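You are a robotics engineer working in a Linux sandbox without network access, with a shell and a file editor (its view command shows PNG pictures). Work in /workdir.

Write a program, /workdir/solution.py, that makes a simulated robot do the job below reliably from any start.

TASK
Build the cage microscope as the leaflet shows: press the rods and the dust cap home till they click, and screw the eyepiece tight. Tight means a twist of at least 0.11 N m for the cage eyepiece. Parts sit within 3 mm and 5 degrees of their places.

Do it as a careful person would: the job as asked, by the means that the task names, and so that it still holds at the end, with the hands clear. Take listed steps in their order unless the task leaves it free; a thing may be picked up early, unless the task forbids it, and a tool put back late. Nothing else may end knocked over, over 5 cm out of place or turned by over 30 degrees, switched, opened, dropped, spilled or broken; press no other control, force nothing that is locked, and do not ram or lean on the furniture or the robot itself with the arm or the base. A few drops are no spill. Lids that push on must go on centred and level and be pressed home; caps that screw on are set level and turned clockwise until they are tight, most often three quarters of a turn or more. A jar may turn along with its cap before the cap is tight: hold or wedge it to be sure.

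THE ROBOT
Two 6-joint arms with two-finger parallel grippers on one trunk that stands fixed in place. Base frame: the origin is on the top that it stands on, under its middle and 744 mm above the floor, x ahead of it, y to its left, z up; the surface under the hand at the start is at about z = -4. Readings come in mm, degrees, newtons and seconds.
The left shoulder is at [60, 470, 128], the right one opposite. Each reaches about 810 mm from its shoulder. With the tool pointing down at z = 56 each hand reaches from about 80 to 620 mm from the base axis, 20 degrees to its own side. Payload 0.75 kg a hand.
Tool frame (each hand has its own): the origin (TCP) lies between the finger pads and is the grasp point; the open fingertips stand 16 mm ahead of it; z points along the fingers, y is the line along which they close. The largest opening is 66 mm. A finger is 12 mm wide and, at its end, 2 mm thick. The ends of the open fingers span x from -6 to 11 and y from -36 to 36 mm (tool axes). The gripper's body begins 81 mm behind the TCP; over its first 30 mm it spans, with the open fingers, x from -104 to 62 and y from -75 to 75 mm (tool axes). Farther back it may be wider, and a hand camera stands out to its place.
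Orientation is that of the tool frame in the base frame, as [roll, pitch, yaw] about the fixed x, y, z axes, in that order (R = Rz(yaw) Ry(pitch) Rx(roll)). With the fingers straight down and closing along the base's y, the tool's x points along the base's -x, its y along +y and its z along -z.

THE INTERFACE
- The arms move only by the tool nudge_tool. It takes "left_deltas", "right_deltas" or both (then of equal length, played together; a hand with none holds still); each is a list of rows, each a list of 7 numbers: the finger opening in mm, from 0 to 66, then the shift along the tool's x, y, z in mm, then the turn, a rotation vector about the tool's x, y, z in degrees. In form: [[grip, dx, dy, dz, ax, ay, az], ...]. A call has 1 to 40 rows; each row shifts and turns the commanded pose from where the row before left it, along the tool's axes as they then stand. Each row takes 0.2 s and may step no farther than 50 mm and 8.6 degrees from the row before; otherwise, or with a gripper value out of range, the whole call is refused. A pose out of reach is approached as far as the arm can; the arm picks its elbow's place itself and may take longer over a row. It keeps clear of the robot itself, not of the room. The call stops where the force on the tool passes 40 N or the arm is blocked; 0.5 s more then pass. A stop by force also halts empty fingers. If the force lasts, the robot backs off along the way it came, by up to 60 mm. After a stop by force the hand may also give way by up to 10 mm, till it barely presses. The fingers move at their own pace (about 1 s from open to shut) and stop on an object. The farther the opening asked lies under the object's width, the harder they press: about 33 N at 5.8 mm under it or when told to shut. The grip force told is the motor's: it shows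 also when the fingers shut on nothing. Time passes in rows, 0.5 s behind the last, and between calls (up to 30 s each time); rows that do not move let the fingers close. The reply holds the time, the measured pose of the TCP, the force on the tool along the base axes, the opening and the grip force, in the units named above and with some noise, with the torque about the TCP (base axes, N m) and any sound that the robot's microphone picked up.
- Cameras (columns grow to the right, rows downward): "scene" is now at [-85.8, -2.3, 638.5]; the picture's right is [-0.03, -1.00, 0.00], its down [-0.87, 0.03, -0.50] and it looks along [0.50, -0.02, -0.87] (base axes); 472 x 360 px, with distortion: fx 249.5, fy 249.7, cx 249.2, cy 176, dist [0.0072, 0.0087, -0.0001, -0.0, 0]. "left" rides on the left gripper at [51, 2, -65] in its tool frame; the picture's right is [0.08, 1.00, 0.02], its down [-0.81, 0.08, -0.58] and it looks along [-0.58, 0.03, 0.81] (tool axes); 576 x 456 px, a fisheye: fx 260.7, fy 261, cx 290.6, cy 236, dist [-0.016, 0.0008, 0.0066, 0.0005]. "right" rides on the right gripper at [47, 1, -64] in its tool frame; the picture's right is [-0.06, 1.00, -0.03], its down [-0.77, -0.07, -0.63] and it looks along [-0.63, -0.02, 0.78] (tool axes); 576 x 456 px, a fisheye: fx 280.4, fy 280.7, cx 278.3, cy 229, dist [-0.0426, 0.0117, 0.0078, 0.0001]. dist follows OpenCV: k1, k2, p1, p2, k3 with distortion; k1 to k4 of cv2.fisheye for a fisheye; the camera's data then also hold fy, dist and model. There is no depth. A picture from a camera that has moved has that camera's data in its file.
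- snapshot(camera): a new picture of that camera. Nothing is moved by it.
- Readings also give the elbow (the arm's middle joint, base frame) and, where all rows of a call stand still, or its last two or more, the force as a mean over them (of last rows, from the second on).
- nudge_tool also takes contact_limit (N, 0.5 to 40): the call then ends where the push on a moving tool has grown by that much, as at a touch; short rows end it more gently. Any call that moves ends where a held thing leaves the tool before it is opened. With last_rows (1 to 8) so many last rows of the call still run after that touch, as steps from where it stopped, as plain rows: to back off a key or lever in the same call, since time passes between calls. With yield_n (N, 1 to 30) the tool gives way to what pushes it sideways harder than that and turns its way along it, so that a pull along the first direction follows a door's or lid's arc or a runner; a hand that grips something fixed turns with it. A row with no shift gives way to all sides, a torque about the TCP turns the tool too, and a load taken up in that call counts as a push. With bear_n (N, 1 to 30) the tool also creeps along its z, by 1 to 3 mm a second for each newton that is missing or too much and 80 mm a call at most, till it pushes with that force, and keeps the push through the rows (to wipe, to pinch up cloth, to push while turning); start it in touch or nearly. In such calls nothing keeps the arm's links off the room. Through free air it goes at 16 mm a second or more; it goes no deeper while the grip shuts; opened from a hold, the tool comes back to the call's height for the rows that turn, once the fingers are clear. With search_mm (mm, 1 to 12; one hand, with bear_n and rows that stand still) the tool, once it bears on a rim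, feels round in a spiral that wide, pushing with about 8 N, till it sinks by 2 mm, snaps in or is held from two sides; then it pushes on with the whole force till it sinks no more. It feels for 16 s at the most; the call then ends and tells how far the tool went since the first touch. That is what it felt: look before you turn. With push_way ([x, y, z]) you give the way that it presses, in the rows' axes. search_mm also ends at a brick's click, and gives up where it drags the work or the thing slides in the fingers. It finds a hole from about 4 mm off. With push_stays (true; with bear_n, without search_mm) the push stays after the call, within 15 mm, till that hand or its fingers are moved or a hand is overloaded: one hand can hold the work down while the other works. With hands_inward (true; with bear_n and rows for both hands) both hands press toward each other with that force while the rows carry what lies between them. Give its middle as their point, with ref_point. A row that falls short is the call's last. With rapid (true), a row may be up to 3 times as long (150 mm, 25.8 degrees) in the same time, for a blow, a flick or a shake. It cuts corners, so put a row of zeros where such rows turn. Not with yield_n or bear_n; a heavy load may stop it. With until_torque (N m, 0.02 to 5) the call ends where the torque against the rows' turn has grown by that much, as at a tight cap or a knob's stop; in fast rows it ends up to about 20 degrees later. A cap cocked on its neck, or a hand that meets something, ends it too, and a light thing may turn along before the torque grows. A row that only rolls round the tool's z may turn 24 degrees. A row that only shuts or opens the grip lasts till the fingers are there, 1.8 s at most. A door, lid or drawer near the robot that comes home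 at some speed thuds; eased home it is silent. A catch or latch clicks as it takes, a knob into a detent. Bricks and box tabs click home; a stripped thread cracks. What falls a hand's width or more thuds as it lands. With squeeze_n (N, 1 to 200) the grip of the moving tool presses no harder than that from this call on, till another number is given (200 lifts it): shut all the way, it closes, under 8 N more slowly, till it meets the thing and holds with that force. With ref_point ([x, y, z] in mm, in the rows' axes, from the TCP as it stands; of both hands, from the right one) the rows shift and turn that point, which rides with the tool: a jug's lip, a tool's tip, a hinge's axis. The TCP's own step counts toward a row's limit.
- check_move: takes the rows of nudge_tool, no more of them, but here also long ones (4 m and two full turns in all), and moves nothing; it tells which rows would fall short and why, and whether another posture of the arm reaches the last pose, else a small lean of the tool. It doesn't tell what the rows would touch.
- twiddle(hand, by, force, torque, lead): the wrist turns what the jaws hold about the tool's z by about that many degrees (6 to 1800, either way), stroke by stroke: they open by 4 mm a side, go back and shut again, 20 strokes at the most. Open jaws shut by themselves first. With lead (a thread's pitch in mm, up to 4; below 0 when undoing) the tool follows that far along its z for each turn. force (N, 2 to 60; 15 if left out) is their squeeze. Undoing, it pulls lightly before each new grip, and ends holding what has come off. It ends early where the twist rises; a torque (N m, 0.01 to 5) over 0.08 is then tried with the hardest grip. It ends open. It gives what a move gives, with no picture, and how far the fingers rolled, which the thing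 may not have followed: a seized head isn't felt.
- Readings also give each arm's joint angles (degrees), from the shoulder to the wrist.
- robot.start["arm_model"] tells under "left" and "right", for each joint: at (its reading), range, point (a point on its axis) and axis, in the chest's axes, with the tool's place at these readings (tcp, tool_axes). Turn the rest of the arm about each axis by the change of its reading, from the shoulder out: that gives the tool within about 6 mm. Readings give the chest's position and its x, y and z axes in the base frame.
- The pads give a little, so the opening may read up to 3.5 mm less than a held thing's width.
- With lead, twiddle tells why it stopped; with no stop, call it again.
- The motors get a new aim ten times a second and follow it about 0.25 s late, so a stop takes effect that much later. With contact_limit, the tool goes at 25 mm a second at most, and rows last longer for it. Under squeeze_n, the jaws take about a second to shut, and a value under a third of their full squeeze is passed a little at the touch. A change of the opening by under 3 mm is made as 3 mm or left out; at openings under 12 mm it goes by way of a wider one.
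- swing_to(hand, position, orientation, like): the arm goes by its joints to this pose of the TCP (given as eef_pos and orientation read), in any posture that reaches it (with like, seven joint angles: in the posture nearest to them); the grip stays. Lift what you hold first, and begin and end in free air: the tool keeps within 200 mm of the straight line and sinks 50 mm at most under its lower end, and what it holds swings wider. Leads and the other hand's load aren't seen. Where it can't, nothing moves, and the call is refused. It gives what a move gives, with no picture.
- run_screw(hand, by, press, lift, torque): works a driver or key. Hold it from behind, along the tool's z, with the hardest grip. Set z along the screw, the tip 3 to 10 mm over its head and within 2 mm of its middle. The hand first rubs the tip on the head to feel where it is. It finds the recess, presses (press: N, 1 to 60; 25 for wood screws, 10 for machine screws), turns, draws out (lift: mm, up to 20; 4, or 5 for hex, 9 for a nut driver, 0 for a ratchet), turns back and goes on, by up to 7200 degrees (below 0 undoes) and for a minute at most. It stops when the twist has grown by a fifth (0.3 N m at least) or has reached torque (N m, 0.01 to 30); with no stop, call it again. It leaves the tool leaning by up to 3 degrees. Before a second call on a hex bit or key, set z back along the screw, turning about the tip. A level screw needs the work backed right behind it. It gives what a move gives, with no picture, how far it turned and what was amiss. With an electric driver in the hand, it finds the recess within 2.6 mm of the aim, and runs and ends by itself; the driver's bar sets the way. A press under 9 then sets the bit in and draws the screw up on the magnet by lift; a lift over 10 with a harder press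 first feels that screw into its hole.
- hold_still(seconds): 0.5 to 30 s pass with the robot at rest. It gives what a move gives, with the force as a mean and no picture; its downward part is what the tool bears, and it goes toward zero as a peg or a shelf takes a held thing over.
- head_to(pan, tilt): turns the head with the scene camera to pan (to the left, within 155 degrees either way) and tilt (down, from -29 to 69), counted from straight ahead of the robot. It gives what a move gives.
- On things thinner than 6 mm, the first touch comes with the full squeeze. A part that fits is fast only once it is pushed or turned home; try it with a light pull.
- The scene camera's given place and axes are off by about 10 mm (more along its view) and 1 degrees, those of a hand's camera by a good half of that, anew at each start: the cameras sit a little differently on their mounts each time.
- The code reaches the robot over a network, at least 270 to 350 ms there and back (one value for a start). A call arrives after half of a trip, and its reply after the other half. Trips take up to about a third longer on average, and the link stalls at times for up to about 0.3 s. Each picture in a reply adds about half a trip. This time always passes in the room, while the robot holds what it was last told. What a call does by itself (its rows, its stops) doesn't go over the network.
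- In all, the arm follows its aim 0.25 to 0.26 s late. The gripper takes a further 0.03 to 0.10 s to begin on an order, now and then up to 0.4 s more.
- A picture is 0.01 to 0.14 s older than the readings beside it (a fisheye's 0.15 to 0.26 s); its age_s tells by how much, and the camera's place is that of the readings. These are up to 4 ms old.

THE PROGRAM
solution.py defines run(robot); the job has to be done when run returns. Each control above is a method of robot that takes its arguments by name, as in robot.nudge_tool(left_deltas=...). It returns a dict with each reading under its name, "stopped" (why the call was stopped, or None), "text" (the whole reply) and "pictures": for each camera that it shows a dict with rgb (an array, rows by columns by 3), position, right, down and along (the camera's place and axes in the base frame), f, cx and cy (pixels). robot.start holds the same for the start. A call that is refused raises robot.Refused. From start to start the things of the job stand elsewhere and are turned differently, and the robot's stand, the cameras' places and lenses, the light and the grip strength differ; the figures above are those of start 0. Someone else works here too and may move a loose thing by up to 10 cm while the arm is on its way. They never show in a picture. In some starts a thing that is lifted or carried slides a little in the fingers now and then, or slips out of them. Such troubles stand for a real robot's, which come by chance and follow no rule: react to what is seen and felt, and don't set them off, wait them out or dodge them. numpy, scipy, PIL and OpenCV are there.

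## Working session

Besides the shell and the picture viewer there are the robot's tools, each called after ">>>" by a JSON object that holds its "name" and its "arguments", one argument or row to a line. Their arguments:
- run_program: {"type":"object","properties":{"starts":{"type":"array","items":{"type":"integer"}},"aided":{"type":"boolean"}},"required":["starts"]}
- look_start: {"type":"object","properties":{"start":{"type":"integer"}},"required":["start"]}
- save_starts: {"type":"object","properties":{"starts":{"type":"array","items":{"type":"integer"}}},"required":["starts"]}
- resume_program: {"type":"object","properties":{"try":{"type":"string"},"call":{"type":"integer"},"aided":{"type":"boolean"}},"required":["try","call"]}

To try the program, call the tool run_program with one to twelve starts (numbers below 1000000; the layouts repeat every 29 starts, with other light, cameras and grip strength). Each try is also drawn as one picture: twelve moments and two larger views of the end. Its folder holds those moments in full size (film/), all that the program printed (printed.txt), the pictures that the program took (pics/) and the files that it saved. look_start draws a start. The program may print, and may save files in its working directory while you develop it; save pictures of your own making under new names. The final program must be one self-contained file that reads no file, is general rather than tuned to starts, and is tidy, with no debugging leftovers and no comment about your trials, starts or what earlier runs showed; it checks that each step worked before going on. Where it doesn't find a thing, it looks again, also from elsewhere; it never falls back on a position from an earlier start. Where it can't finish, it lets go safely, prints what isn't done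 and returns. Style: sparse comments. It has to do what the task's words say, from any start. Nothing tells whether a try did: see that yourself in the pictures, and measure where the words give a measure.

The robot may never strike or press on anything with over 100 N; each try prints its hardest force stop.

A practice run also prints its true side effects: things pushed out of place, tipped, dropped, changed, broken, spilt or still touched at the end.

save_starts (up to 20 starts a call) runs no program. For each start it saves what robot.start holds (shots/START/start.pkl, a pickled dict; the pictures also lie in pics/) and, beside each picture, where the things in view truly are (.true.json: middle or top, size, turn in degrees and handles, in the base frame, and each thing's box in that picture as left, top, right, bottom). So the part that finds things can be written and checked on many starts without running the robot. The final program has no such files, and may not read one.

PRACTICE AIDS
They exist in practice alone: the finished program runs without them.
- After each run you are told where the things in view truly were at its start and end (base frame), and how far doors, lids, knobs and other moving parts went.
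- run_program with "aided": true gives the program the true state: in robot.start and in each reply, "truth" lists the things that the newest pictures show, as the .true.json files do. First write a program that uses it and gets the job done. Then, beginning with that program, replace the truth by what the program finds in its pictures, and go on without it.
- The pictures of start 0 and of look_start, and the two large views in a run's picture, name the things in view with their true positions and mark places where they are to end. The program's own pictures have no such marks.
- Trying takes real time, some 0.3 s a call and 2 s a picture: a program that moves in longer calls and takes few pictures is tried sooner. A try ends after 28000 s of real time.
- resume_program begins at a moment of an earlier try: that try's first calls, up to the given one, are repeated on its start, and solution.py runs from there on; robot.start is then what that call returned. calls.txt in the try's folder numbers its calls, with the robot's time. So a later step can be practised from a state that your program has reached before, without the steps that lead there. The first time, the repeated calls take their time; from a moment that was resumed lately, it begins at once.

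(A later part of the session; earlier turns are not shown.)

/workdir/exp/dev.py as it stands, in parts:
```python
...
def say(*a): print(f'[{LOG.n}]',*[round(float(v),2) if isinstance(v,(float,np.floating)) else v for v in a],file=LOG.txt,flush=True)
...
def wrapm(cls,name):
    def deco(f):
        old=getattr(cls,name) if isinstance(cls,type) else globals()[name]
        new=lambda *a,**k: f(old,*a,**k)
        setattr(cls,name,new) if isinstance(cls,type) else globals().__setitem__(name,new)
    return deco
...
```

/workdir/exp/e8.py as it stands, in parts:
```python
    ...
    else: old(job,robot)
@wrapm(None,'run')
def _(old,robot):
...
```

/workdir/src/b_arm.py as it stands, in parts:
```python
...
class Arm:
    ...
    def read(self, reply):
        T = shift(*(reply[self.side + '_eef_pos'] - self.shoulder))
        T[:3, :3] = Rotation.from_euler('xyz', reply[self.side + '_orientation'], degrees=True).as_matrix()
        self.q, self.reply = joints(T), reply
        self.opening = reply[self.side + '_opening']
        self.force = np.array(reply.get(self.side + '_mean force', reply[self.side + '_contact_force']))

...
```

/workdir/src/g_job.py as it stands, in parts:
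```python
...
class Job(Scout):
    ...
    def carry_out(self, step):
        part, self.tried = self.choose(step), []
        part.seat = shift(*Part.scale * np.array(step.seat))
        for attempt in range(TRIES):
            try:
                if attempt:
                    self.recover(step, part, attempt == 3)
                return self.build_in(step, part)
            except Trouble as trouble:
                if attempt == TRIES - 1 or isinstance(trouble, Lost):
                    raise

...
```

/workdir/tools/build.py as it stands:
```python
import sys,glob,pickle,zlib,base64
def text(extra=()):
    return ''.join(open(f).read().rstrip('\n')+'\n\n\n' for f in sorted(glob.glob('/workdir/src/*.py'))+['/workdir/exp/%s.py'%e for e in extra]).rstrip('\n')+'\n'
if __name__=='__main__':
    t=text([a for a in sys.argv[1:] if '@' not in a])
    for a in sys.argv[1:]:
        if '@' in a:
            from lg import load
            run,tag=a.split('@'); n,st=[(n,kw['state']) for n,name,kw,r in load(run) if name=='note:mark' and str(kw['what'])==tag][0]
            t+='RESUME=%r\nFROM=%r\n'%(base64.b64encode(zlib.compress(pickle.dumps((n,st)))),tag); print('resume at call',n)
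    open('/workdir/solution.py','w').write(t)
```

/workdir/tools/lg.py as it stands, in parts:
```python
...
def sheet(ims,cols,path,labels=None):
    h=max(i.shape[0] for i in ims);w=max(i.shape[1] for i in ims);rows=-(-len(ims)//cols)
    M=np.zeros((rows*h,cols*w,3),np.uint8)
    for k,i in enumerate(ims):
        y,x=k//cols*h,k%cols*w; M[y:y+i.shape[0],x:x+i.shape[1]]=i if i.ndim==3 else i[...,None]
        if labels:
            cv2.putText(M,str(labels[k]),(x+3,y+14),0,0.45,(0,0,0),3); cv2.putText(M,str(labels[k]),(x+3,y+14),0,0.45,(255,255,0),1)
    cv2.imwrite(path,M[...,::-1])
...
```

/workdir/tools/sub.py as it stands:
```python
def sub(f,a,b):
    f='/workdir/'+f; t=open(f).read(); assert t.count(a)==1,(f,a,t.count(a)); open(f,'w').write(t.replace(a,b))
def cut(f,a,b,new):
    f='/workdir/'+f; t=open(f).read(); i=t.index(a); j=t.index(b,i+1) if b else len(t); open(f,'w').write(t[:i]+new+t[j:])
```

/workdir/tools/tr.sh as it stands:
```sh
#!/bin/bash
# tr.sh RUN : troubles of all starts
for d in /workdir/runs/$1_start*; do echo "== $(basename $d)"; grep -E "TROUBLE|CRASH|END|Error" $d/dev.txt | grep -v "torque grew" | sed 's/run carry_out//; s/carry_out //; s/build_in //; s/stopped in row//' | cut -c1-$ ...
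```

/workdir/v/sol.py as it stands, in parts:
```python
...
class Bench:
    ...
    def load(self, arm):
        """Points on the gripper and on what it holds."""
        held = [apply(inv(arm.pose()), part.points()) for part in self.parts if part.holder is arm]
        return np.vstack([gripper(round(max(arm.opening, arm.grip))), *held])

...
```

```bash
cd /workdir/tools && cat > /tmp/ed.py <<'E'
from sub import *
sub('src/g_job.py',"""    except Trouble as trouble:
        print(f'Stopped:""","""    except Exception as trouble:
        print(f'Stopped:""")
sub('exp/e8.py',"""@wrapm(None,'run')""","""for m in ('take_stock','draw_base_near','carry_out'):
    @wrapm(Job,m)
    def _(old,*a):
        try: return old(*a)
        except Trouble: raise
        except Exception: say('CRASH',traceback.format_exc()); raise
@wrapm(None,'run')""")
E
python3 - < /tmp/ed.py; cd ..; python3 tools/build.py dev e8; rm -rf /tmp/src_030; cp -r src /tmp/src_030; df -h /workdir | tail -1; du -sh runs
```

```text
/dev/vda        252G  6.4G   75G   8% /
4.8G	runs
```

>>> {"name": "run_program", "arguments": {
  "starts": [58,61,69,71,73,75,77,80,81,82,83,85],
  "aided": true
}}

```text
start 58: the program ran to its end; ended at 1731 s after 807 calls; force stops 0; side effects: none; picture: runs/030_start58/film.png
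truly, at the start (base frame, mm): cage base middle [292.0, -13.0, 9.0], turned 78.0 degrees; lamp puck middle [513.0, -328.0, 12.0], turned 165.0 degrees; cage plate middle [130.0, -213.0, 3.0], turned 85.0 degrees; target cell middle [173.0, -55.0, 6.0], turned 25.0 degrees; short spacer tube middle [480.0, 37.0, 7.0], turned -81.0 degrees; cage plate middle [209.0, -318.0, 3.0], turned 131.0 degrees; objective cell middle [404.0, 14.0, 6.0], turned -140.0 degrees; long spacer tube middle [324.0, -186.0, 13.0], turned -116.0 degrees; head plate middle [206.0, -151.0, 5.0], turned 122.0 degrees; cage rod middle [205.0, 215.0, 67.0], turned -163.0 degrees; cage rod middle [239.0, 184.0, 67.0], turned 69.0 degrees; cage rod middle [274.0, 153.0, 67.0], turned 59.0 degrees; cage rod middle [309.0, 122.0, 67.0], turned 88.0 degrees; cage eyepiece middle [534.0, 163.0, 12.0], turned -51.0 degrees; dust cap middle [428.0, -236.0, 4.0], turned 103.0 degrees; rod stand middle [257.0, 168.0, 11.0], turned -132.0 degrees
truly, at the end (base frame, mm): cage base middle [292.0, -13.0, 9.0], turned 78.0 degrees; lamp puck middle [292.0, -12.0, 22.0], turned -30.0 degrees; cage plate middle [292.0, -13.0, 44.0], turned 79.0 degrees; short spacer tube middle [292.0, -13.0, 61.0], turned -153.0 degrees; cage plate middle [292.0, -13.0, 77.0], turned 169.0 degrees; long spacer tube middle [292.0, -11.0, 100.0], turned -131.0 degrees; head plate middle [292.0, -13.0, 125.0], turned 168.0 degrees; cage rod middle [317.0, 3.0, 73.0], turned -72.0 degrees; cage rod middle [308.0, -37.0, 73.0], turned 150.0 degrees; cage rod middle [268.0, -29.0, 73.0], turned 150.0 degrees; cage rod middle [276.0, 12.0, 73.0], turned -171.0 degrees; cage eyepiece middle [292.0, -13.0, 149.0], turned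 -80.0 degrees; dust cap middle [292.0, -13.0, 167.0], turned 91.0 degrees; expander lens middle [334.0, 463.0, 42.0], turned -82.0 degrees; steering mirror middle [278.0, 455.0, 42.0], turned -82.0 degrees; cube platform middle [393.0, 471.0, 30.0], turned -82.0 degrees
The microscope is built.

start 61: the program ran to its end; ended at 1660 s after 806 calls; force stops 0; side effects: none; picture: runs/030_start61/film.png
truly, at the start (base frame, mm): cage base middle [269.0, -130.0, 9.0], turned 89.0 degrees; lamp puck middle [173.0, -29.0, 12.0], turned -124.0 degrees; cage plate middle [374.0, -23.0, 3.0], turned -94.0 degrees; target cell middle [437.0, 172.0, 6.0], turned -100.0 degrees; short spacer tube middle [357.0, -232.0, 7.0], turned 175.0 degrees; cage plate middle [194.0, -258.0, 3.0], turned -100.0 degrees; objective cell middle [127.0, -183.0, 6.0], turned -92.0 degrees; long spacer tube middle [462.0, -119.0, 13.0], turned 57.0 degrees; head plate middle [224.0, -349.0, 6.0], turned 12.0 degrees; cage rod middle [266.0, 128.0, 67.0], turned -107.0 degrees; cage rod middle [306.0, 105.0, 68.0], turned -122.0 degrees; cage rod middle [347.0, 79.0, 68.0], turned -96.0 degrees; cage rod middle [385.0, 55.0, 68.0], turned -122.0 degrees; cage eyepiece middle [402.0, -140.0, 12.0], turned -163.0 degrees; dust cap middle [180.0, 106.0, 4.0], turned -174.0 degrees; rod stand middle [326.0, 90.0, 11.0], turned -122.0 degrees
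truly, at the end (base frame, mm): cage base middle [269.0, -130.0, 9.0], turned 89.0 degrees; lamp puck middle [269.0, -130.0, 23.0], turned -34.0 degrees; cage plate middle [269.0, -131.0, 78.0], turned 0.0 degrees; short spacer tube middle [268.0, -130.0, 61.0], turned -141.0 degrees; cage plate middle [269.0, -130.0, 45.0], turned -90.0 degrees; objective cell middle [268.0, -130.0, 87.0], turned 38.0 degrees; long spacer tube middle [269.0, -130.0, 101.0], turned -117.0 degrees; head plate middle [269.0, -130.0, 126.0], turned -1.0 degrees; cage rod middle [290.0, -151.0, 74.0], turned -47.0 degrees; cage rod middle [290.0, -110.0, 74.0], turned 169.0 degrees; cage rod middle [248.0, -151.0, 74.0], turned -16.0 degrees; cage rod middle [249.0, -109.0, 74.0], turned -46.0 degrees; cage eyepiece middle [269.0, -130.0, 150.0], turned 139.0 degrees; dust cap middle [269.0, -130.0, 167.0], turned -176.0 degrees; steering mirror middle [283.0, 398.0, 43.0], turned -92.0 degrees; expander lens middle [340.0, 396.0, 43.0], turned -92.0 degrees
The microscope is built.

start 69: the program ran to its end; ended at 1648 s after 763 calls; force stops 0; side effects: none; picture: runs/030_start69/film.png
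truly, at the start (base frame, mm): cage base middle [253.0, -26.0, 12.0], turned -64.0 degrees; lamp puck middle [351.0, -210.0, 15.0], turned 103.0 degrees; cage plate middle [376.0, -112.0, 5.0], turned -17.0 degrees; target cell middle [443.0, 287.0, 9.0], turned 137.0 degrees; short spacer tube middle [405.0, 193.0, 10.0], turned 101.0 degrees; cage plate middle [273.0, -273.0, 5.0], turned -116.0 degrees; objective cell middle [245.0, 243.0, 9.0], turned 176.0 degrees; long spacer tube middle [420.0, 36.0, 16.0], turned 118.0 degrees; head plate middle [464.0, -56.0, 8.0], turned -75.0 degrees; cage rod middle [194.0, 169.0, 72.0], turned -77.0 degrees; cage rod middle [236.0, 148.0, 72.0], turned -140.0 degrees; cage rod middle [284.0, 136.0, 72.0], turned -70.0 degrees; cage rod middle [331.0, 114.0, 72.0], turned -110.0 degrees; cage eyepiece middle [348.0, -307.0, 15.0], turned -43.0 degrees; dust cap middle [108.0, -123.0, 7.0], turned 22.0 degrees; phase plate middle [438.0, 431.0, 27.0], turned -97.0 degrees
truly, at the end (base frame, mm): cage base middle [253.0, -26.0, 12.0], turned -64.0 degrees; lamp puck middle [253.0, -26.0, 26.0], turned 8.0 degrees; cage plate middle [253.0, -26.0, 82.0], turned -64.0 degrees; cage plate middle [253.0, -26.0, 48.0], turned 26.0 degrees; long spacer tube middle [253.0, -27.0, 106.0], turned 114.0 degrees; head plate middle [253.0, -26.0, 132.0], turned -155.0 degrees; cage rod middle [282.0, -36.0, 78.0], turned 169.0 degrees; cage rod middle [243.0, -55.0, 78.0], turned -35.0 degrees; cage rod middle [263.0, 3.0, 78.0], turned 13.0 degrees; cage rod middle [224.0, -16.0, 78.0], turned 92.0 degrees; cage eyepiece middle [253.0, -26.0, 156.0], turned 26.0 degrees; dust cap middle [253.0, -26.0, 174.0], turned -43.0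 degrees; steering mirror middle [342.0, 524.0, 50.0], turned -94.0 degrees; expander lens middle [405.0, 520.0, 50.0], turned -94.0 degrees; phase plate holder middle [274.0, 529.0, 35.0], turned -94.0 degrees; cube platform middle [470.0, 515.0, 37.0], turned -94.0 degrees
The microscope is built.

start 71: the program ran to its end; ended at 1546 s after 727 calls; force stops 0; side effects: none; picture: runs/030_start71/film.png
truly, at the start (base frame, mm): cage base middle [321.0, 0.0, 10.0], turned -81.0 degrees; lamp puck middle [113.0, 164.0, 13.0], turned 117.0 degrees; cage plate middle [469.0, 73.0, 4.0], turned -60.0 degrees; target cell middle [181.0, -15.0, 7.0], turned 134.0 degrees; short spacer tube middle [460.0, -157.0, 8.0], turned 101.0 degrees; cage plate middle [211.0, 111.0, 4.0], turned 5.0 degrees; objective cell middle [409.0, 328.0, 7.0], turned 67.0 degrees; long spacer tube middle [464.0, 222.0, 14.0], turned -168.0 degrees; head plate middle [356.0, -282.0, 7.0], turned -38.0 degrees; cage rod middle [312.0, 227.0, 66.0], turned -81.0 degrees; cage rod middle [349.0, 204.0, 66.0], turned -139.0 degrees; cage rod middle [393.0, 189.0, 66.0], turned -82.0 degrees; cage rod middle [434.0, 167.0, 66.0], turned -128.0 degrees; cage eyepiece middle [357.0, -125.0, 13.0], turned -154.0 degrees; dust cap middle [274.0, -147.0, 5.0], turned -13.0 degrees; rod stand middle [373.0, 195.0, 12.0], turned -115.0 degrees
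truly, at the end (base frame, mm): cage base middle [321.0, 0.0, 10.0], turned -81.0 degrees; lamp puck middle [321.0, -1.0, 23.0], turned -84.0 degrees; cage plate middle [321.0, 0.0, 76.0], turned -80.0 degrees; short spacer tube middle [321.0, 0.0, 60.0], turned 170.0 degrees; cage plate middle [321.0, 0.0, 44.0], turned -170.0 degrees; long spacer tube middle [321.0, -2.0, 98.0], turned -172.0 degrees; head plate middle [321.0, 0.0, 122.0], turned -171.0 degrees; cage rod middle [344.0, -17.0, 72.0], turned 128.0 degrees; cage rod middle [298.0, 16.0, 72.0], turned 84.0 degrees; cage rod middle [338.0, 22.0, 72.0], turned -123.0 degrees; cage rod middle [305.0, -23.0, 72.0], turned -140.0 degrees; cage eyepiece middle [321.0, 0.0, 145.0], turned -20.0 degrees; dust cap middle [321.0, 0.0, 162.0], turned 85.0 degrees; steering mirror middle [339.0, 484.0, 46.0], turned -88.0 degrees; expander lens middle [398.0, 486.0, 46.0], turned -88.0 degrees; phase plate holder middle [275.0, 482.0, 32.0], turned -88.0 degrees
The microscope is built.

start 73: the program ran to its end; ended at 1640 s after 770 calls; force stops 0; side effects: none; picture: runs/030_start73/film.png
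truly, at the start (base frame, mm): cage base middle [147.0, -35.0, 5.0], turned -82.0 degrees; lamp puck middle [497.0, -57.0, 8.0], turned 154.0 degrees; cage plate middle [267.0, -181.0, -2.0], turned -91.0 degrees; target cell middle [163.0, -210.0, 1.0], turned 21.0 degrees; short spacer tube middle [303.0, -76.0, 2.0], turned -62.0 degrees; cage plate middle [330.0, -328.0, -2.0], turned 120.0 degrees; objective cell middle [308.0, 207.0, 1.0], turned -71.0 degrees; long spacer tube middle [336.0, -206.0, 9.0], turned 103.0 degrees; head plate middle [386.0, 17.0, 1.0], turned 95.0 degrees; cage rod middle [328.0, 115.0, 64.0], turned -63.0 degrees; cage rod middle [374.0, 122.0, 64.0], turned -81.0 degrees; cage rod middle [422.0, 130.0, 64.0], turned -81.0 degrees; cage rod middle [469.0, 139.0, 64.0], turned -46.0 degrees; cage eyepiece middle [492.0, 292.0, 8.0], turned -98.0 degrees; dust cap middle [289.0, 9.0, -1.0], turned -127.0 degrees; rod stand middle [400.0, 124.0, 7.0], turned -80.0 degrees
truly, at the end (base frame, mm): cage base middle [147.0, -35.0, 5.0], turned -82.0 degrees; cage plate middle [147.0, -35.0, 75.0], turned -81.0 degrees; cage plate middle [147.0, -35.0, 41.0], turned 9.0 degrees; long spacer tube middle [147.0, -36.0, 99.0], turned -52.0 degrees; head plate middle [147.0, -35.0, 125.0], turned -82.0 degrees; cage rod middle [165.0, -11.0, 71.0], turned 150.0 degrees; cage rod middle [123.0, -17.0, 71.0], turned 50.0 degrees; cage rod middle [171.0, -53.0, 71.0], turned -84.0 degrees; cage eyepiece middle [147.0, -35.0, 149.0], turned -12.0 degrees; dust cap middle [147.0, -35.0, 167.0], turned -104.0 degrees; steering mirror middle [344.0, 502.0, 40.0], turned -101.0 degrees; expander lens middle [403.0, 491.0, 40.0], turned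 -101.0 degrees; phase plate holder middle [280.0, 515.0, 27.0], turned -101.0 degrees; cube platform middle [465.0, 478.0, 28.0], turned -101.0 degrees; post stand middle [372.0, 497.0, 6.0], turned -101.0 degrees; beam splitter cube middle [261.0, 411.0, 5.0], turned 3.0 degrees
The microscope is built.

start 75: the program ran to its end; ended at 1890 s after 915 calls; force stops 0; side effects: none; picture: runs/030_start75/film.png
truly, at the start (base frame, mm): cage base middle [338.0, -63.0, 4.0], turned 97.0 degrees; lamp puck middle [222.0, -30.0, 7.0], turned 124.0 degrees; cage plate middle [102.0, -83.0, -2.0], turned -73.0 degrees; target cell middle [384.0, 229.0, 1.0], turned 149.0 degrees; short spacer tube middle [440.0, 199.0, 2.0], turned -6.0 degrees; cage plate middle [444.0, 2.0, -2.0], turned 169.0 degrees; objective cell middle [496.0, -107.0, 1.0], turned 122.0 degrees; long spacer tube middle [219.0, -91.0, 8.0], turned 10.0 degrees; head plate middle [155.0, -323.0, 1.0], turned 141.0 degrees; cage rod middle [220.0, 43.0, 60.0], turned -74.0 degrees; cage rod middle [263.0, 55.0, 60.0], turned -74.0 degrees; cage rod middle [309.0, 67.0, 60.0], turned -105.0 degrees; cage rod middle [349.0, 76.0, 60.0], turned -108.0 degrees; cage eyepiece middle [422.0, -335.0, 7.0], turned 67.0 degrees; dust cap middle [554.0, 176.0, -1.0], turned 34.0 degrees; rod stand middle [286.0, 60.0, 6.0], turned -74.0 degrees
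truly, at the end (base frame, mm): cage base middle [338.0, -63.0, 4.0], turned 97.0 degrees; lamp puck middle [338.0, -62.0, 17.0], turned 117.0 degrees; cage plate middle [338.0, -63.0, 38.0], turned 98.0 degrees; short spacer tube middle [338.0, -64.0, 54.0], turned 158.0 degrees; cage plate middle [338.0, -63.0, 70.0], turned 98.0 degrees; long spacer tube middle [338.0, -63.0, 92.0], turned -112.0 degrees; head plate middle [338.0, -63.0, 117.0], turned -83.0 degrees; cage rod middle [355.0, -41.0, 66.0], turned -71.0 degrees; cage rod middle [316.0, -46.0, 66.0], turned -104.0 degrees; cage rod middle [321.0, -86.0, 66.0], turned -38.0 degrees; cage rod middle [360.0, -80.0, 66.0], turned -75.0 degrees; cage eyepiece middle [338.0, -63.0, 139.0], turned 136.0 degrees; dust cap middle [338.0, -63.0, 156.0], turned 41.0 degrees; steering mirror middle [366.0, 440.0, 43.0], turned -94.0 degrees; phase plate holder middle [297.0, 444.0, 29.0], turned -94.0 degrees; expander lens middle [429.0, 436.0, 43.0], turned -94.0 degrees
The microscope is built.

start 77: the program ran to its end; ended at 1621 s after 789 calls; force stops 0; side effects: none; picture: runs/030_start77/film.png
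truly, at the start (base frame, mm): cage base middle [296.0, -171.0, 4.0], turned 68.0 degrees; lamp puck middle [392.0, 76.0, 7.0], turned -7.0 degrees; cage plate middle [231.0, -450.0, -1.0], turned 74.0 degrees; target cell middle [259.0, 178.0, 2.0], turned -41.0 degrees; short spacer tube middle [398.0, -320.0, 2.0], turned 113.0 degrees; cage plate middle [105.0, -301.0, -1.0], turned -121.0 degrees; objective cell middle [45.0, -108.0, 2.0], turned 118.0 degrees; long spacer tube middle [417.0, -393.0, 8.0], turned -71.0 degrees; head plate middle [468.0, -165.0, 1.0], turned 74.0 degrees; cage rod middle [300.0, 9.0, 58.0], turned -92.0 degrees; cage rod middle [343.0, 6.0, 58.0], turned -79.0 degrees; cage rod middle [385.0, 6.0, 58.0], turned -39.0 degrees; cage rod middle [428.0, 3.0, 58.0], turned -66.0 degrees; cage eyepiece middle [199.0, -306.0, 7.0], turned 33.0 degrees; dust cap middle [196.0, -47.0, 0.0], turned 36.0 degrees; rod stand middle [365.0, 5.0, 6.0], turned -94.0 degrees
truly, at the end (base frame, mm): cage base middle [296.0, -171.0, 4.0], turned 68.0 degrees; cage plate middle [296.0, -171.0, 37.0], turned -22.0 degrees; short spacer tube middle [295.0, -171.0, 52.0], turned 136.0 degrees; cage plate middle [296.0, -171.0, 67.0], turned -112.0 degrees; long spacer tube middle [296.0, -170.0, 88.0], turned 123.0 degrees; head plate middle [296.0, -171.0, 112.0], turned -112.0 degrees; cage rod middle [286.0, -146.0, 64.0], turned 131.0 degrees; cage rod middle [271.0, -181.0, 64.0], turned 153.0 degrees; cage rod middle [307.0, -196.0, 64.0], turned 72.0 degrees; cage rod middle [321.0, -160.0, 64.0], turned 47.0 degrees; cage eyepiece middle [296.0, -171.0, 133.0], turned 112.0 degrees; dust cap middle [296.0, -171.0, 149.0], turned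 -61.0 degrees; steering mirror middle [339.0, 383.0, 42.0], turned -103.0 degrees; expander lens middle [398.0, 369.0, 42.0], turned -103.0 degrees; phase plate holder middle [274.0, 398.0, 28.0], turned -103.0 degrees; post stand middle [367.0, 376.0, 7.0], turned -103.0 degrees
The microscope is built.

start 80: the program ran to its end; ended at 1616 s after 793 calls; force stops 0; side effects: none; picture: runs/030_start80/film.png
truly, at the start (base frame, mm): cage base middle [274.0, -13.0, 9.0], turned -173.0 degrees; lamp puck middle [286.0, -185.0, 12.0], turned 75.0 degrees; cage plate middle [328.0, -260.0, 3.0], turned -11.0 degrees; target cell middle [136.0, -40.0, 6.0], turned -134.0 degrees; short spacer tube middle [403.0, 241.0, 7.0], turned 122.0 degrees; cage plate middle [149.0, -296.0, 3.0], turned -151.0 degrees; objective cell middle [415.0, -92.0, 6.0], turned -94.0 degrees; long spacer tube middle [367.0, 116.0, 13.0], turned -46.0 degrees; head plate middle [265.0, 249.0, 5.0], turned 170.0 degrees; cage rod middle [164.0, 157.0, 63.0], turned -63.0 degrees; cage rod middle [207.0, 153.0, 63.0], turned 59.0 degrees; cage rod middle [250.0, 149.0, 63.0], turned -80.0 degrees; cage rod middle [293.0, 145.0, 63.0], turned 17.0 degrees; cage eyepiece middle [163.0, -181.0, 12.0], turned 0.0 degrees; dust cap middle [481.0, 40.0, 4.0], turned -109.0 degrees; rod stand middle [228.0, 151.0, 11.0], turned -95.0 degrees
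truly, at the end (base frame, mm): cage base middle [274.0, -13.0, 9.0], turned -173.0 degrees; lamp puck middle [274.0, -12.0, 21.0], turned -66.0 degrees; cage plate middle [274.0, -13.0, 41.0], turned -173.0 degrees; short spacer tube middle [273.0, -12.0, 57.0], turned -21.0 degrees; cage plate middle [274.0, -12.0, 72.0], turned 7.0 degrees; long spacer tube middle [273.0, -12.0, 93.0], turned -53.0 degrees; head plate middle [274.0, -13.0, 117.0], turned 97.0 degrees; cage rod middle [296.0, -29.0, 68.0], turned 45.0 degrees; cage rod middle [257.0, -34.0, 68.0], turned 163.0 degrees; cage rod middle [253.0, 4.0, 68.0], turned 113.0 degrees; cage rod middle [291.0, 9.0, 68.0], turned -159.0 degrees; cage eyepiece middle [274.0, -13.0, 138.0], turned 145.0 degrees; dust cap middle [274.0, -13.0, 155.0], turned 137.0 degrees; steering mirror middle [300.0, 498.0, 42.0], turned -95.0 degrees; expander lens middle [355.0, 493.0, 42.0], turned -95.0 degrees; cube platform middle [413.0, 488.0, 31.0], turned -95.0 degrees
The microscope is built.

start 81: the program ran to its end; ended at 1784 s after 815 calls; force stops 0; side effects: none; picture: runs/030_start81/film.png
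truly, at the start (base frame, mm): cage base middle [262.0, -52.0, 3.0], turned 171.0 degrees; lamp puck middle [41.0, -160.0, 6.0], turned -133.0 degrees; cage plate middle [56.0, -255.0, -3.0], turned -126.0 degrees; target cell middle [410.0, -304.0, 0.0], turned -144.0 degrees; short spacer tube middle [399.0, -96.0, 1.0], turned 136.0 degrees; cage plate middle [202.0, -275.0, -3.0], turned 51.0 degrees; objective cell middle [180.0, -141.0, 0.0], turned 18.0 degrees; long spacer tube middle [109.0, 218.0, 7.0], turned 129.0 degrees; head plate middle [275.0, -354.0, 0.0], turned -136.0 degrees; cage rod middle [223.0, 80.0, 58.0], turned -87.0 degrees; cage rod middle [267.0, 69.0, 58.0], turned -85.0 degrees; cage rod middle [308.0, 59.0, 58.0], turned -50.0 degrees; cage rod middle [352.0, 49.0, 58.0], turned -69.0 degrees; cage eyepiece middle [315.0, -192.0, 6.0], turned 158.0 degrees; dust cap middle [415.0, 59.0, -2.0], turned 76.0 degrees; rod stand middle [288.0, 62.0, 5.0], turned -104.0 degrees
truly, at the end (base frame, mm): cage base middle [262.0, -52.0, 3.0], turned 171.0 degrees; lamp puck middle [262.0, -52.0, 16.0], turned -46.0 degrees; cage plate middle [263.0, -52.0, 68.0], turned -99.0 degrees; short spacer tube middle [262.0, -51.0, 52.0], turned 172.0 degrees; cage plate middle [263.0, -52.0, 37.0], turned -99.0 degrees; long spacer tube middle [263.0, -51.0, 90.0], turned 179.0 degrees; head plate middle [262.0, -52.0, 114.0], turned -9.0 degrees; cage rod middle [240.0, -68.0, 64.0], turned -85.0 degrees; cage rod middle [246.0, -29.0, 64.0], turned -143.0 degrees; cage rod middle [279.0, -74.0, 64.0], turned 21.0 degrees; cage rod middle [285.0, -36.0, 64.0], turned -94.0 degrees; cage eyepiece middle [262.0, -52.0, 136.0], turned 117.0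 degrees; dust cap middle [262.0, -52.0, 153.0], turned 6.0 degrees; steering mirror middle [283.0, 390.0, 37.0], turned -93.0 degrees; expander lens middle [340.0, 387.0, 37.0], turned -93.0 degrees; cube platform middle [399.0, 384.0, 25.0], turned -93.0 degrees
The microscope is built.

start 82: the program ran to its end; ended at 1859 s after 877 calls; force stops 0; side effects: none; picture: runs/030_start82/film.png
truly, at the start (base frame, mm): cage base middle [272.0, -11.0, 2.0], turned -94.0 degrees; lamp puck middle [132.0, -28.0, 5.0], turned 146.0 degrees; cage plate middle [471.0, -294.0, -4.0], turned 152.0 degrees; target cell middle [272.0, -244.0, -1.0], turned -87.0 degrees; short spacer tube middle [361.0, -64.0, 0.0], turned 139.0 degrees; cage plate middle [319.0, -370.0, -4.0], turned -64.0 degrees; objective cell middle [358.0, 311.0, -1.0], turned -141.0 degrees; long spacer tube middle [424.0, -133.0, 6.0], turned 161.0 degrees; head plate middle [393.0, -215.0, -1.0], turned -151.0 degrees; cage rod middle [250.0, 132.0, 56.0], turned -41.0 degrees; cage rod middle [295.0, 132.0, 56.0], turned -71.0 degrees; cage rod middle [337.0, 136.0, 56.0], turned 169.0 degrees; cage rod middle [380.0, 139.0, 56.0], turned -44.0 degrees; cage eyepiece middle [286.0, -180.0, 5.0], turned 22.0 degrees; dust cap middle [125.0, 36.0, -3.0], turned 121.0 degrees; rod stand middle [315.0, 135.0, 4.0], turned -87.0 degrees
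truly, at the end (base frame, mm): cage base middle [272.0, -11.0, 2.0], turned -94.0 degrees; lamp puck middle [273.0, -11.0, 15.0], turned 95.0 degrees; cage plate middle [273.0, -11.0, 35.0], turned 176.0 degrees; short spacer tube middle [273.0, -12.0, 50.0], turned 116.0 degrees; cage plate middle [272.0, -11.0, 66.0], turned -94.0 degrees; long spacer tube middle [271.0, -12.0, 87.0], turned 114.0 degrees; head plate middle [272.0, -10.0, 111.0], turned 176.0 degrees; cage rod middle [293.0, 7.0, 62.0], turned -168.0 degrees; cage rod middle [251.0, -28.0, 62.0], turned -169.0 degrees; cage rod middle [290.0, -31.0, 62.0], turned 71.0 degrees; cage rod middle [254.0, 10.0, 62.0], turned 179.0 degrees; cage eyepiece middle [272.0, -10.0, 132.0], turned 37.0 degrees; dust cap middle [272.0, -10.0, 149.0], turned 72.0 degrees; steering mirror middle [333.0, 454.0, 40.0], turned -85.0 degrees; expander lens middle [393.0, 459.0, 40.0], turned -85.0 degrees; phase plate holder middle [267.0, 449.0, 26.0], turned -85.0 degrees
The microscope is built.

start 83: the program ran to its end; ended at 1783 s after 853 calls; force stops 0; side effects: none; picture: runs/030_start83/film.png
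truly, at the start (base frame, mm): cage base middle [243.0, -32.0, 12.0], turned -163.0 degrees; lamp puck middle [362.0, 289.0, 15.0], turned -135.0 degrees; cage plate middle [236.0, -330.0, 6.0], turned 159.0 degrees; target cell middle [426.0, 146.0, 9.0], turned -157.0 degrees; short spacer tube middle [418.0, 33.0, 10.0], turned -15.0 degrees; cage plate middle [483.0, -82.0, 6.0], turned -115.0 degrees; objective cell middle [375.0, -61.0, 9.0], turned 3.0 degrees; long spacer tube middle [389.0, -250.0, 16.0], turned -80.0 degrees; head plate middle [473.0, -163.0, 9.0], turned 169.0 degrees; cage rod middle [176.0, 117.0, 68.0], turned 136.0 degrees; cage rod middle [221.0, 116.0, 68.0], turned -13.0 degrees; cage rod middle [267.0, 116.0, 68.0], turned 136.0 degrees; cage rod middle [311.0, 117.0, 68.0], turned 88.0 degrees; cage eyepiece middle [286.0, -192.0, 15.0], turned 128.0 degrees; dust cap middle [218.0, 213.0, 7.0], turned -82.0 degrees; phase plate middle [413.0, 332.0, 28.0], turned -75.0 degrees
truly, at the end (base frame, mm): cage base middle [243.0, -32.0, 12.0], turned -163.0 degrees; cage plate middle [242.0, -32.0, 46.0], turned 108.0 degrees; short spacer tube middle [241.0, -31.0, 62.0], turned 48.0 degrees; cage plate middle [243.0, -32.0, 78.0], turned 18.0 degrees; long spacer tube middle [242.0, -31.0, 101.0], turned 147.0 degrees; head plate middle [243.0, -32.0, 125.0], turned -73.0 degrees; cage rod middle [230.0, -57.0, 75.0], turned 74.0 degrees; cage rod middle [217.0, -19.0, 75.0], turned 147.0 degrees; cage rod middle [256.0, -7.0, 75.0], turned 6.0 degrees; cage eyepiece middle [243.0, -32.0, 148.0], turned 63.0 degrees; dust cap middle [243.0, -32.0, 165.0], turned 160.0 degrees; expander lens middle [329.0, 466.0, 46.0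], turned -89.0 degrees; steering mirror middle [272.0, 465.0, 46.0], turned -89.0 degrees; cube platform middle [389.0, 468.0, 34.0], turned -89.0 degrees; phase plate holder middle [209.0, 463.0, 33.0], turned -89.0 degrees; post stand middle [299.0, 465.0, 14.0], turned -89.0 degrees
The microscope is built.

start 85: the program ran to its end; ended at 1855 s after 834 calls; force stops 0; side effects: none; picture: runs/030_start85/film.png
truly, at the start (base frame, mm): cage base middle [291.0, 58.0, 4.0], turned -173.0 degrees; lamp puck middle [93.0, 29.0, 7.0], turned 156.0 degrees; cage plate middle [501.0, -171.0, -2.0], turned 57.0 degrees; target cell middle [252.0, -138.0, 1.0], turned 17.0 degrees; short spacer tube middle [380.0, 358.0, 2.0], turned 52.0 degrees; cage plate middle [431.0, -43.0, -2.0], turned 47.0 degrees; objective cell middle [351.0, 244.0, 1.0], turned -7.0 degrees; long spacer tube middle [247.0, -245.0, 9.0], turned -61.0 degrees; head plate middle [129.0, -209.0, 1.0], turned 19.0 degrees; cage rod middle [216.0, 202.0, 64.0], turned -121.0 degrees; cage rod middle [268.0, 192.0, 64.0], turned -101.0 degrees; cage rod middle [310.0, 183.0, 64.0], turned -133.0 degrees; cage rod middle [362.0, 173.0, 64.0], turned -101.0 degrees; cage eyepiece middle [296.0, 348.0, 7.0], turned 159.0 degrees; dust cap middle [344.0, -205.0, -1.0], turned -18.0 degrees; rod stand middle [290.0, 189.0, 6.0], turned -101.0 degrees
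truly, at the end (base frame, mm): cage base middle [291.0, 58.0, 4.0], turned -173.0 degrees; cage plate middle [292.0, 59.0, 41.0], turned 96.0 degrees; cage plate middle [291.0, 58.0, 75.0], turned 96.0 degrees; long spacer tube middle [290.0, 58.0, 98.0], turned 136.0 degrees; head plate middle [291.0, 58.0, 125.0], turned -84.0 degrees; cage rod middle [273.0, 35.0, 71.0], turned -164.0 degrees; cage rod middle [268.0, 77.0, 71.0], turned 61.0 degrees; cage rod middle [310.0, 82.0, 71.0], turned 140.0 degrees; cage eyepiece middle [291.0, 58.0, 149.0], turned 112.0 degrees; dust cap middle [291.0, 58.0, 167.0], turned -118.0 degrees; steering mirror middle [285.0, 509.0, 36.0], turned -70.0 degrees; expander lens middle [337.0, 528.0, 36.0], turned -70.0 degrees; cube platform middle [391.0, 548.0, 25.0], turned -70.0 degrees; phase plate holder middle [228.0, 489.0, 24.0], turned -70.0 degrees; post stand middle [310.0, 518.0, 4.0], turned -70.0 degrees; beam splitter cube middle [350.0, 420.0, 4.0], turned -93.0 degrees
The microscope is built.
```

```bash
cd /workdir && tools/tr.sh 030 170 12
```

```text
== 030_start58
[807] END 14 real 2183 cpu 271
== 030_start61
[557] TROUBLE  7 (right hand): the held thing left the tool; the commanded pose is now the measured  < take move follow send command
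[806] END 14 real 2124 cpu 253
== 030_start69
[371] TROUBLE the target cell is not where it was < fetch take confirm
[763] END 14 real 2210 cpu 298
== 030_start71
[502] TROUBLE the long tube is not where it was < fetch take confirm
[727] END 14 real 2160 cpu 281
== 030_start73
[770] END 14 real 2092 cpu 246
== 030_start75
[485] TROUBLE  3 (left hand): the held thing left the tool; the commanded pose is now the measured o < insert go travel follow send command
[711] TROUBLE  3 (right hand): the held thing left the tool; the commanded pose is now the measured  < insert go travel follow send command
[915] END 14 real 2327 cpu 268
== 030_start77
[789] END 14 real 2210 cpu 277
== 030_start80
[793] END 14 real 2096 cpu 246
== 030_start81
[94] TROUBLE the lamp is not where it was < fetch take confirm
[815] END 14 real 2224 cpu 272
== 030_start82
[877] END 14 real 2253 cpu 255
== 030_start83
[347] TROUBLE the target cell is not where it was < fetch take confirm
[853] END 14 real 2338 cpu 305
== 030_start85
[834] END 14 real 2302 cpu 312
```

View /workdir/runs/030_start71/film.png

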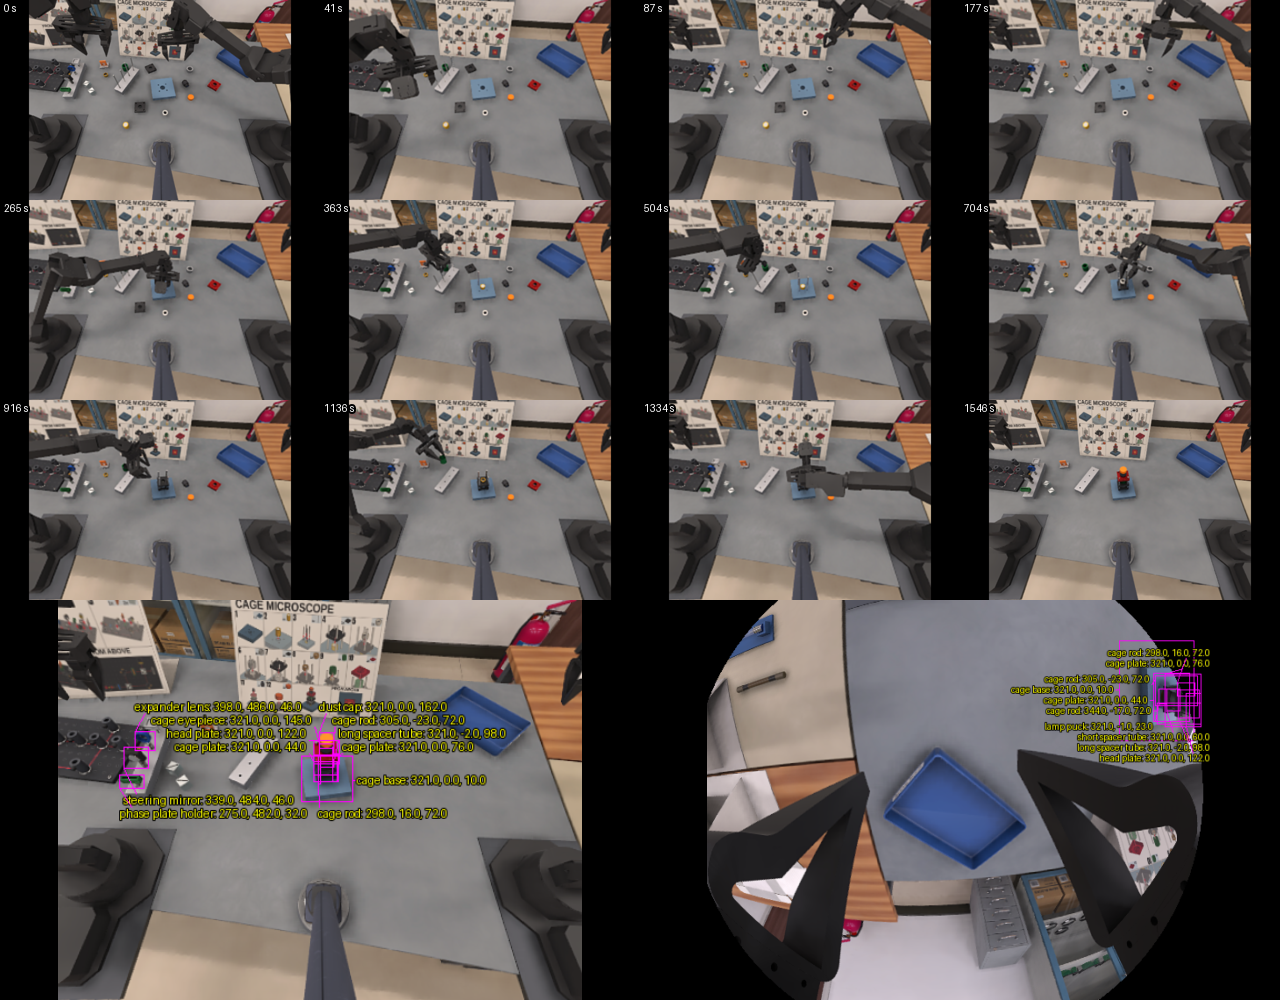

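```bash
cd /workdir && ls shots | tr '\n' ' '; ls shots/3 shots/3/pics; ls v | head -50; python3 - <<'E'
import json,glob
names=set()
for f in glob.glob('/workdir/shots/*/pics/*scene*.true.json'):
    d=json.load(open(f))
    d=d if isinstance(d,list) else d.get('things',d)
    for t in d: names.add(t['name'])
print(names)
E
```

```text
0 1 10 11 12 13 14 15 16 17 18 19 2 20 21 22 23 24 25 26 27 28 29 3 30 31 32 33 34 35 36 37 38 39 4 5 6 7 8 9 shots/3:
pics
start.pkl

shots/3/pics:
000_left.json
000_left.png
000_left.true.json
000_right.json
000_right.png
000_right.true.json
000_scene.json
000_scene.png
000_scene.true.json
S_011_start12.pkl
S_011_start16.pkl
S_011_start21.pkl
S_011_start27.pkl
S_011_start28.pkl
S_020_start0.pkl
S_020_start2.pkl
S_020_start3.pkl
S_020_start4.pkl
S_020_start5.pkl
S_027_start1.pkl
S_027_start13.pkl
S_027_start23.pkl
S_027_start26.pkl
a.png
b.png
cal.pkl
cal0.pkl
cal12.pkl
cal16.pkl
cal2.pkl
cal21.pkl
cal27.pkl
cal28.pkl
cal3.pkl
looks.pkl
o1
o2
sol.py
{'cage parts tray', 'long spacer tube', 'dust cap', 'cage eyepiece', 'lamp puck', 'cage plate', 'head plate', 'cage rod', 'rod stand', 'phase plate', 'cage base', 'steering mirror', 'short spacer tube', 'objective cell', 'expander lens', 'phase plate holder', 'target cell'}
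```

```bash
cd /workdir && ls pics | head; for d in runs/00[2-7]*; do echo $d $(ls $d/pics | wc -l); done; ls runs/030_start71/pics | head -30; ls runs/030_start71/film; python3 - <<'E'
import glob,re,collections
L=collections.defaultdict(list)
for d in sorted(glob.glob('/workdir/runs/*')):
    L[int(d.split('start')[1])%29].append(d.split('/')[-1][:3])
print({k:v[-1] for k,v in sorted(L.items())},len(L))
E
```

```text
runs/002_start1 6
runs/004_start0 8
runs/005_start0 84
runs/006_start0 162
runs/006_start29 162
runs/007_start0 6
000_left.json
000_left.png
000_right.json
000_right.png
000_scene.json
000_scene.png
006_left.json
006_left.png
010_left.json
010_left.png
013_left.json
013_left.png
017_left.json
017_left.png
021_left.json
021_left.png
027_left.json
027_left.png
032_left.json
032_left.png
036_left.json
036_left.png
041_left.json
041_left.png
047_right.json
047_right.png
051_right.json
051_right.png
054_right.json
054_right.png
00_0s.png
01_41s.png
02_87s.png
03_177s.png
04_265s.png
05_363s.png
06_504s.png
07_704s.png
08_916s.png
09_1136s.png
10_1334s.png
11_1546s.png
{0: '030', 1: '028', 2: '028', 3: '030', 4: '028', 5: '028', 6: '028', 7: '028', 8: '028', 9: '028', 10: '028', 11: '030', 12: '028', 13: '030', 14: '029', 15: '030', 16: '028', 17: '030', 18: '029', 19: '030', 20: '029', 21: '028', 22: '030', 23: '030', 24: '030', 25: '030', 26: '027', 27: '030', 28: '027'} 29
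```

```bash
cd /workdir/tools && cat > i2.py <<'E'
import glob,cv2,numpy as np,json
from lg import sheet
fs=sorted(glob.glob('/workdir/runs/004_start0/pics/*.png'))
sheet([cv2.imread(f)[...,::-1] for f in fs],4,'/workdir/v/a.png',[f[-14:] for f in fs])
im=cv2.imread('/workdir/v/a.png'); cv2.imwrite('/workdir/v/a.png',cv2.resize(im,None,fx=.6,fy=.6,interpolation=cv2.INTER_AREA))
print(open(fs[-1].replace('.png','.json')).read())
E
python3 i2.py
```

```text
{"position": [231.5, -54.4, 208.8], "right": [0.0494, 0.9987, 0.0042], "down": [0.783, -0.0413, 0.6207], "along": [0.6201, -0.0274, -0.7841], "f": 280.4, "cx": 278.3, "cy": 229.0, "fy": 280.7, "dist": [-0.0426, 0.0117, 0.0078, 0.0001], "model": "fisheye", "age_s": 0.22}
```

View /workdir/v/a.png

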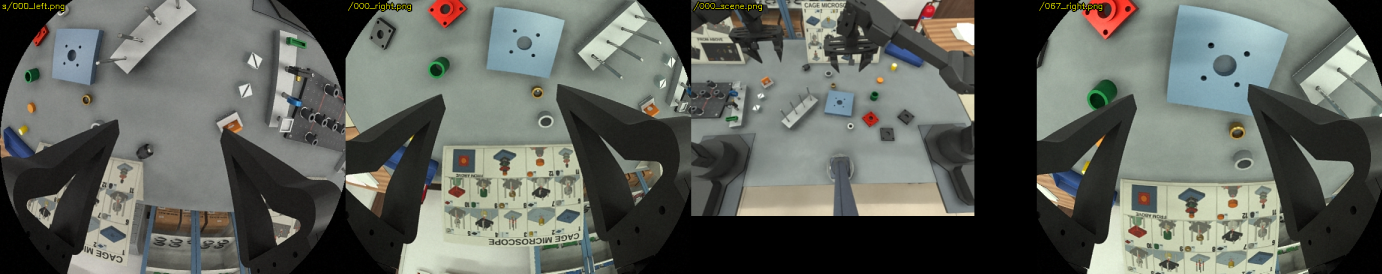

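```bash
cd /workdir/tools && cat > i2.py <<'E'
import glob,cv2,numpy as np,json,collections,pickle
from lg import sheet
def rect(f,X=640):
    d=json.load(open(f.replace('.png','.json'))); im=cv2.imread(f)
    y,z=np.meshgrid(np.arange(450,-450,-1.),np.arange(330,-40,-1.))
    P=(np.dstack([0*y+X,y,z])-d['position'])@np.array([d['right'],d['down'],d['along']]).T
    r=np.hypot(P[...,0],P[...,1]); a=np.arctan2(r,P[...,2]); k=a*np.polyval(np.r_[d['dist'][::-1],1],a*a)/r
    return cv2.remap(im,(P[...,:2]*k[...,None]*d['f']+[d['cx'],d['cy']]).astype(np.float32),None,cv2.INTER_CUBIC)*(a<1.2)[...,None].astype(np.uint8)
ref=rect('/workdir/runs/004_start0/pics/000_right.png'); cv2.imwrite('/workdir/v/b.png',ref)
E
python3 i2.py
```

```text
(no output)
```

View /workdir/v/b.png

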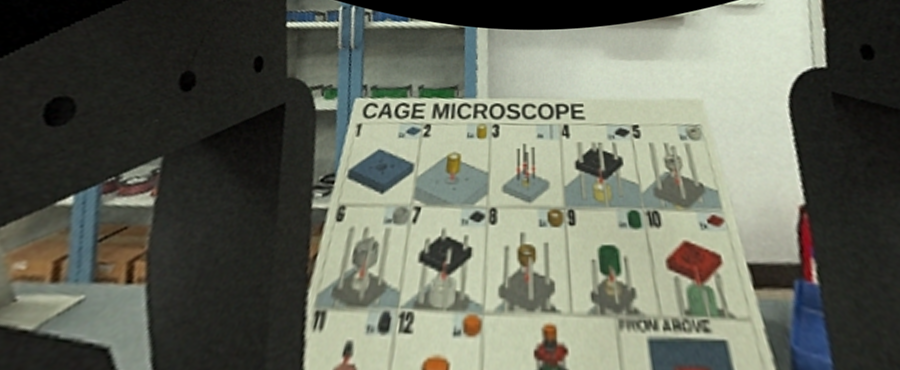

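```bash
cd /workdir/tools && cat >> i2.py <<'E'
W,H=300,160
H0=cv2.getPerspectiveTransform(np.float32([[353,124],[707,126],[757,314],[312,308]]),np.float32([[0,0],[W,0],[W,130],[0,130]]))
sift=cv2.SIFT_create(); m=np.zeros(ref.shape[:2],np.uint8); cv2.fillConvexPoly(m,np.int32([[355,100],[703,100],[770,369],[305,369]]),1)
k0,d0=sift.detectAndCompute(ref,m); L={}
for d in sorted(glob.glob('/workdir/runs/02[6-9]*')+glob.glob('/workdir/runs/030*')): L[int(d.split('start')[1])%29]=d
out=[]
for l,d in sorted(L.items()):
    best=(0,np.zeros((H,W,3),np.uint8))
    for f in sorted(glob.glob(d+'/pics/0[0-8]?_*t.png')):
        im=rect(f,600); k,de=sift.detectAndCompute(im,None)
        if de is None or len(de)<10: continue
        g=[a for a,b in cv2.BFMatcher().knnMatch(de,d0,2) if a.distance<.8*b.distance]
        if len(g)<8: continue
        M,inl=cv2.findHomography(np.float32([k[a.queryIdx].pt for a in g]),np.float32([k0[a.trainIdx].pt for a in g]),cv2.RANSAC,3)
        if M is not None and inl.sum()>best[0]: best=(inl.sum(),cv2.warpPerspective(im,H0@M,(W,H),flags=cv2.INTER_CUBIC)[...,::-1])
    out.append(best[1][:132]); print(l,best[0],end='; ')
sheet(out,5,'/workdir/v/a.png')
E
python3 i2.py
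```

```text
0 440; 1 426; 2 329; 3 415; 4 404; 5 268; 6 374; 7 247; 8 489; 9 128; 10 299; 11 129; 12 333; 13 307; 14 270; 15 117; 16 275; 17 433; 18 282; 19 332; 20 255; 21 233; 22 292; 23 294; 24 316; 25 204; 26 323; 27 380; 28 311; 
```

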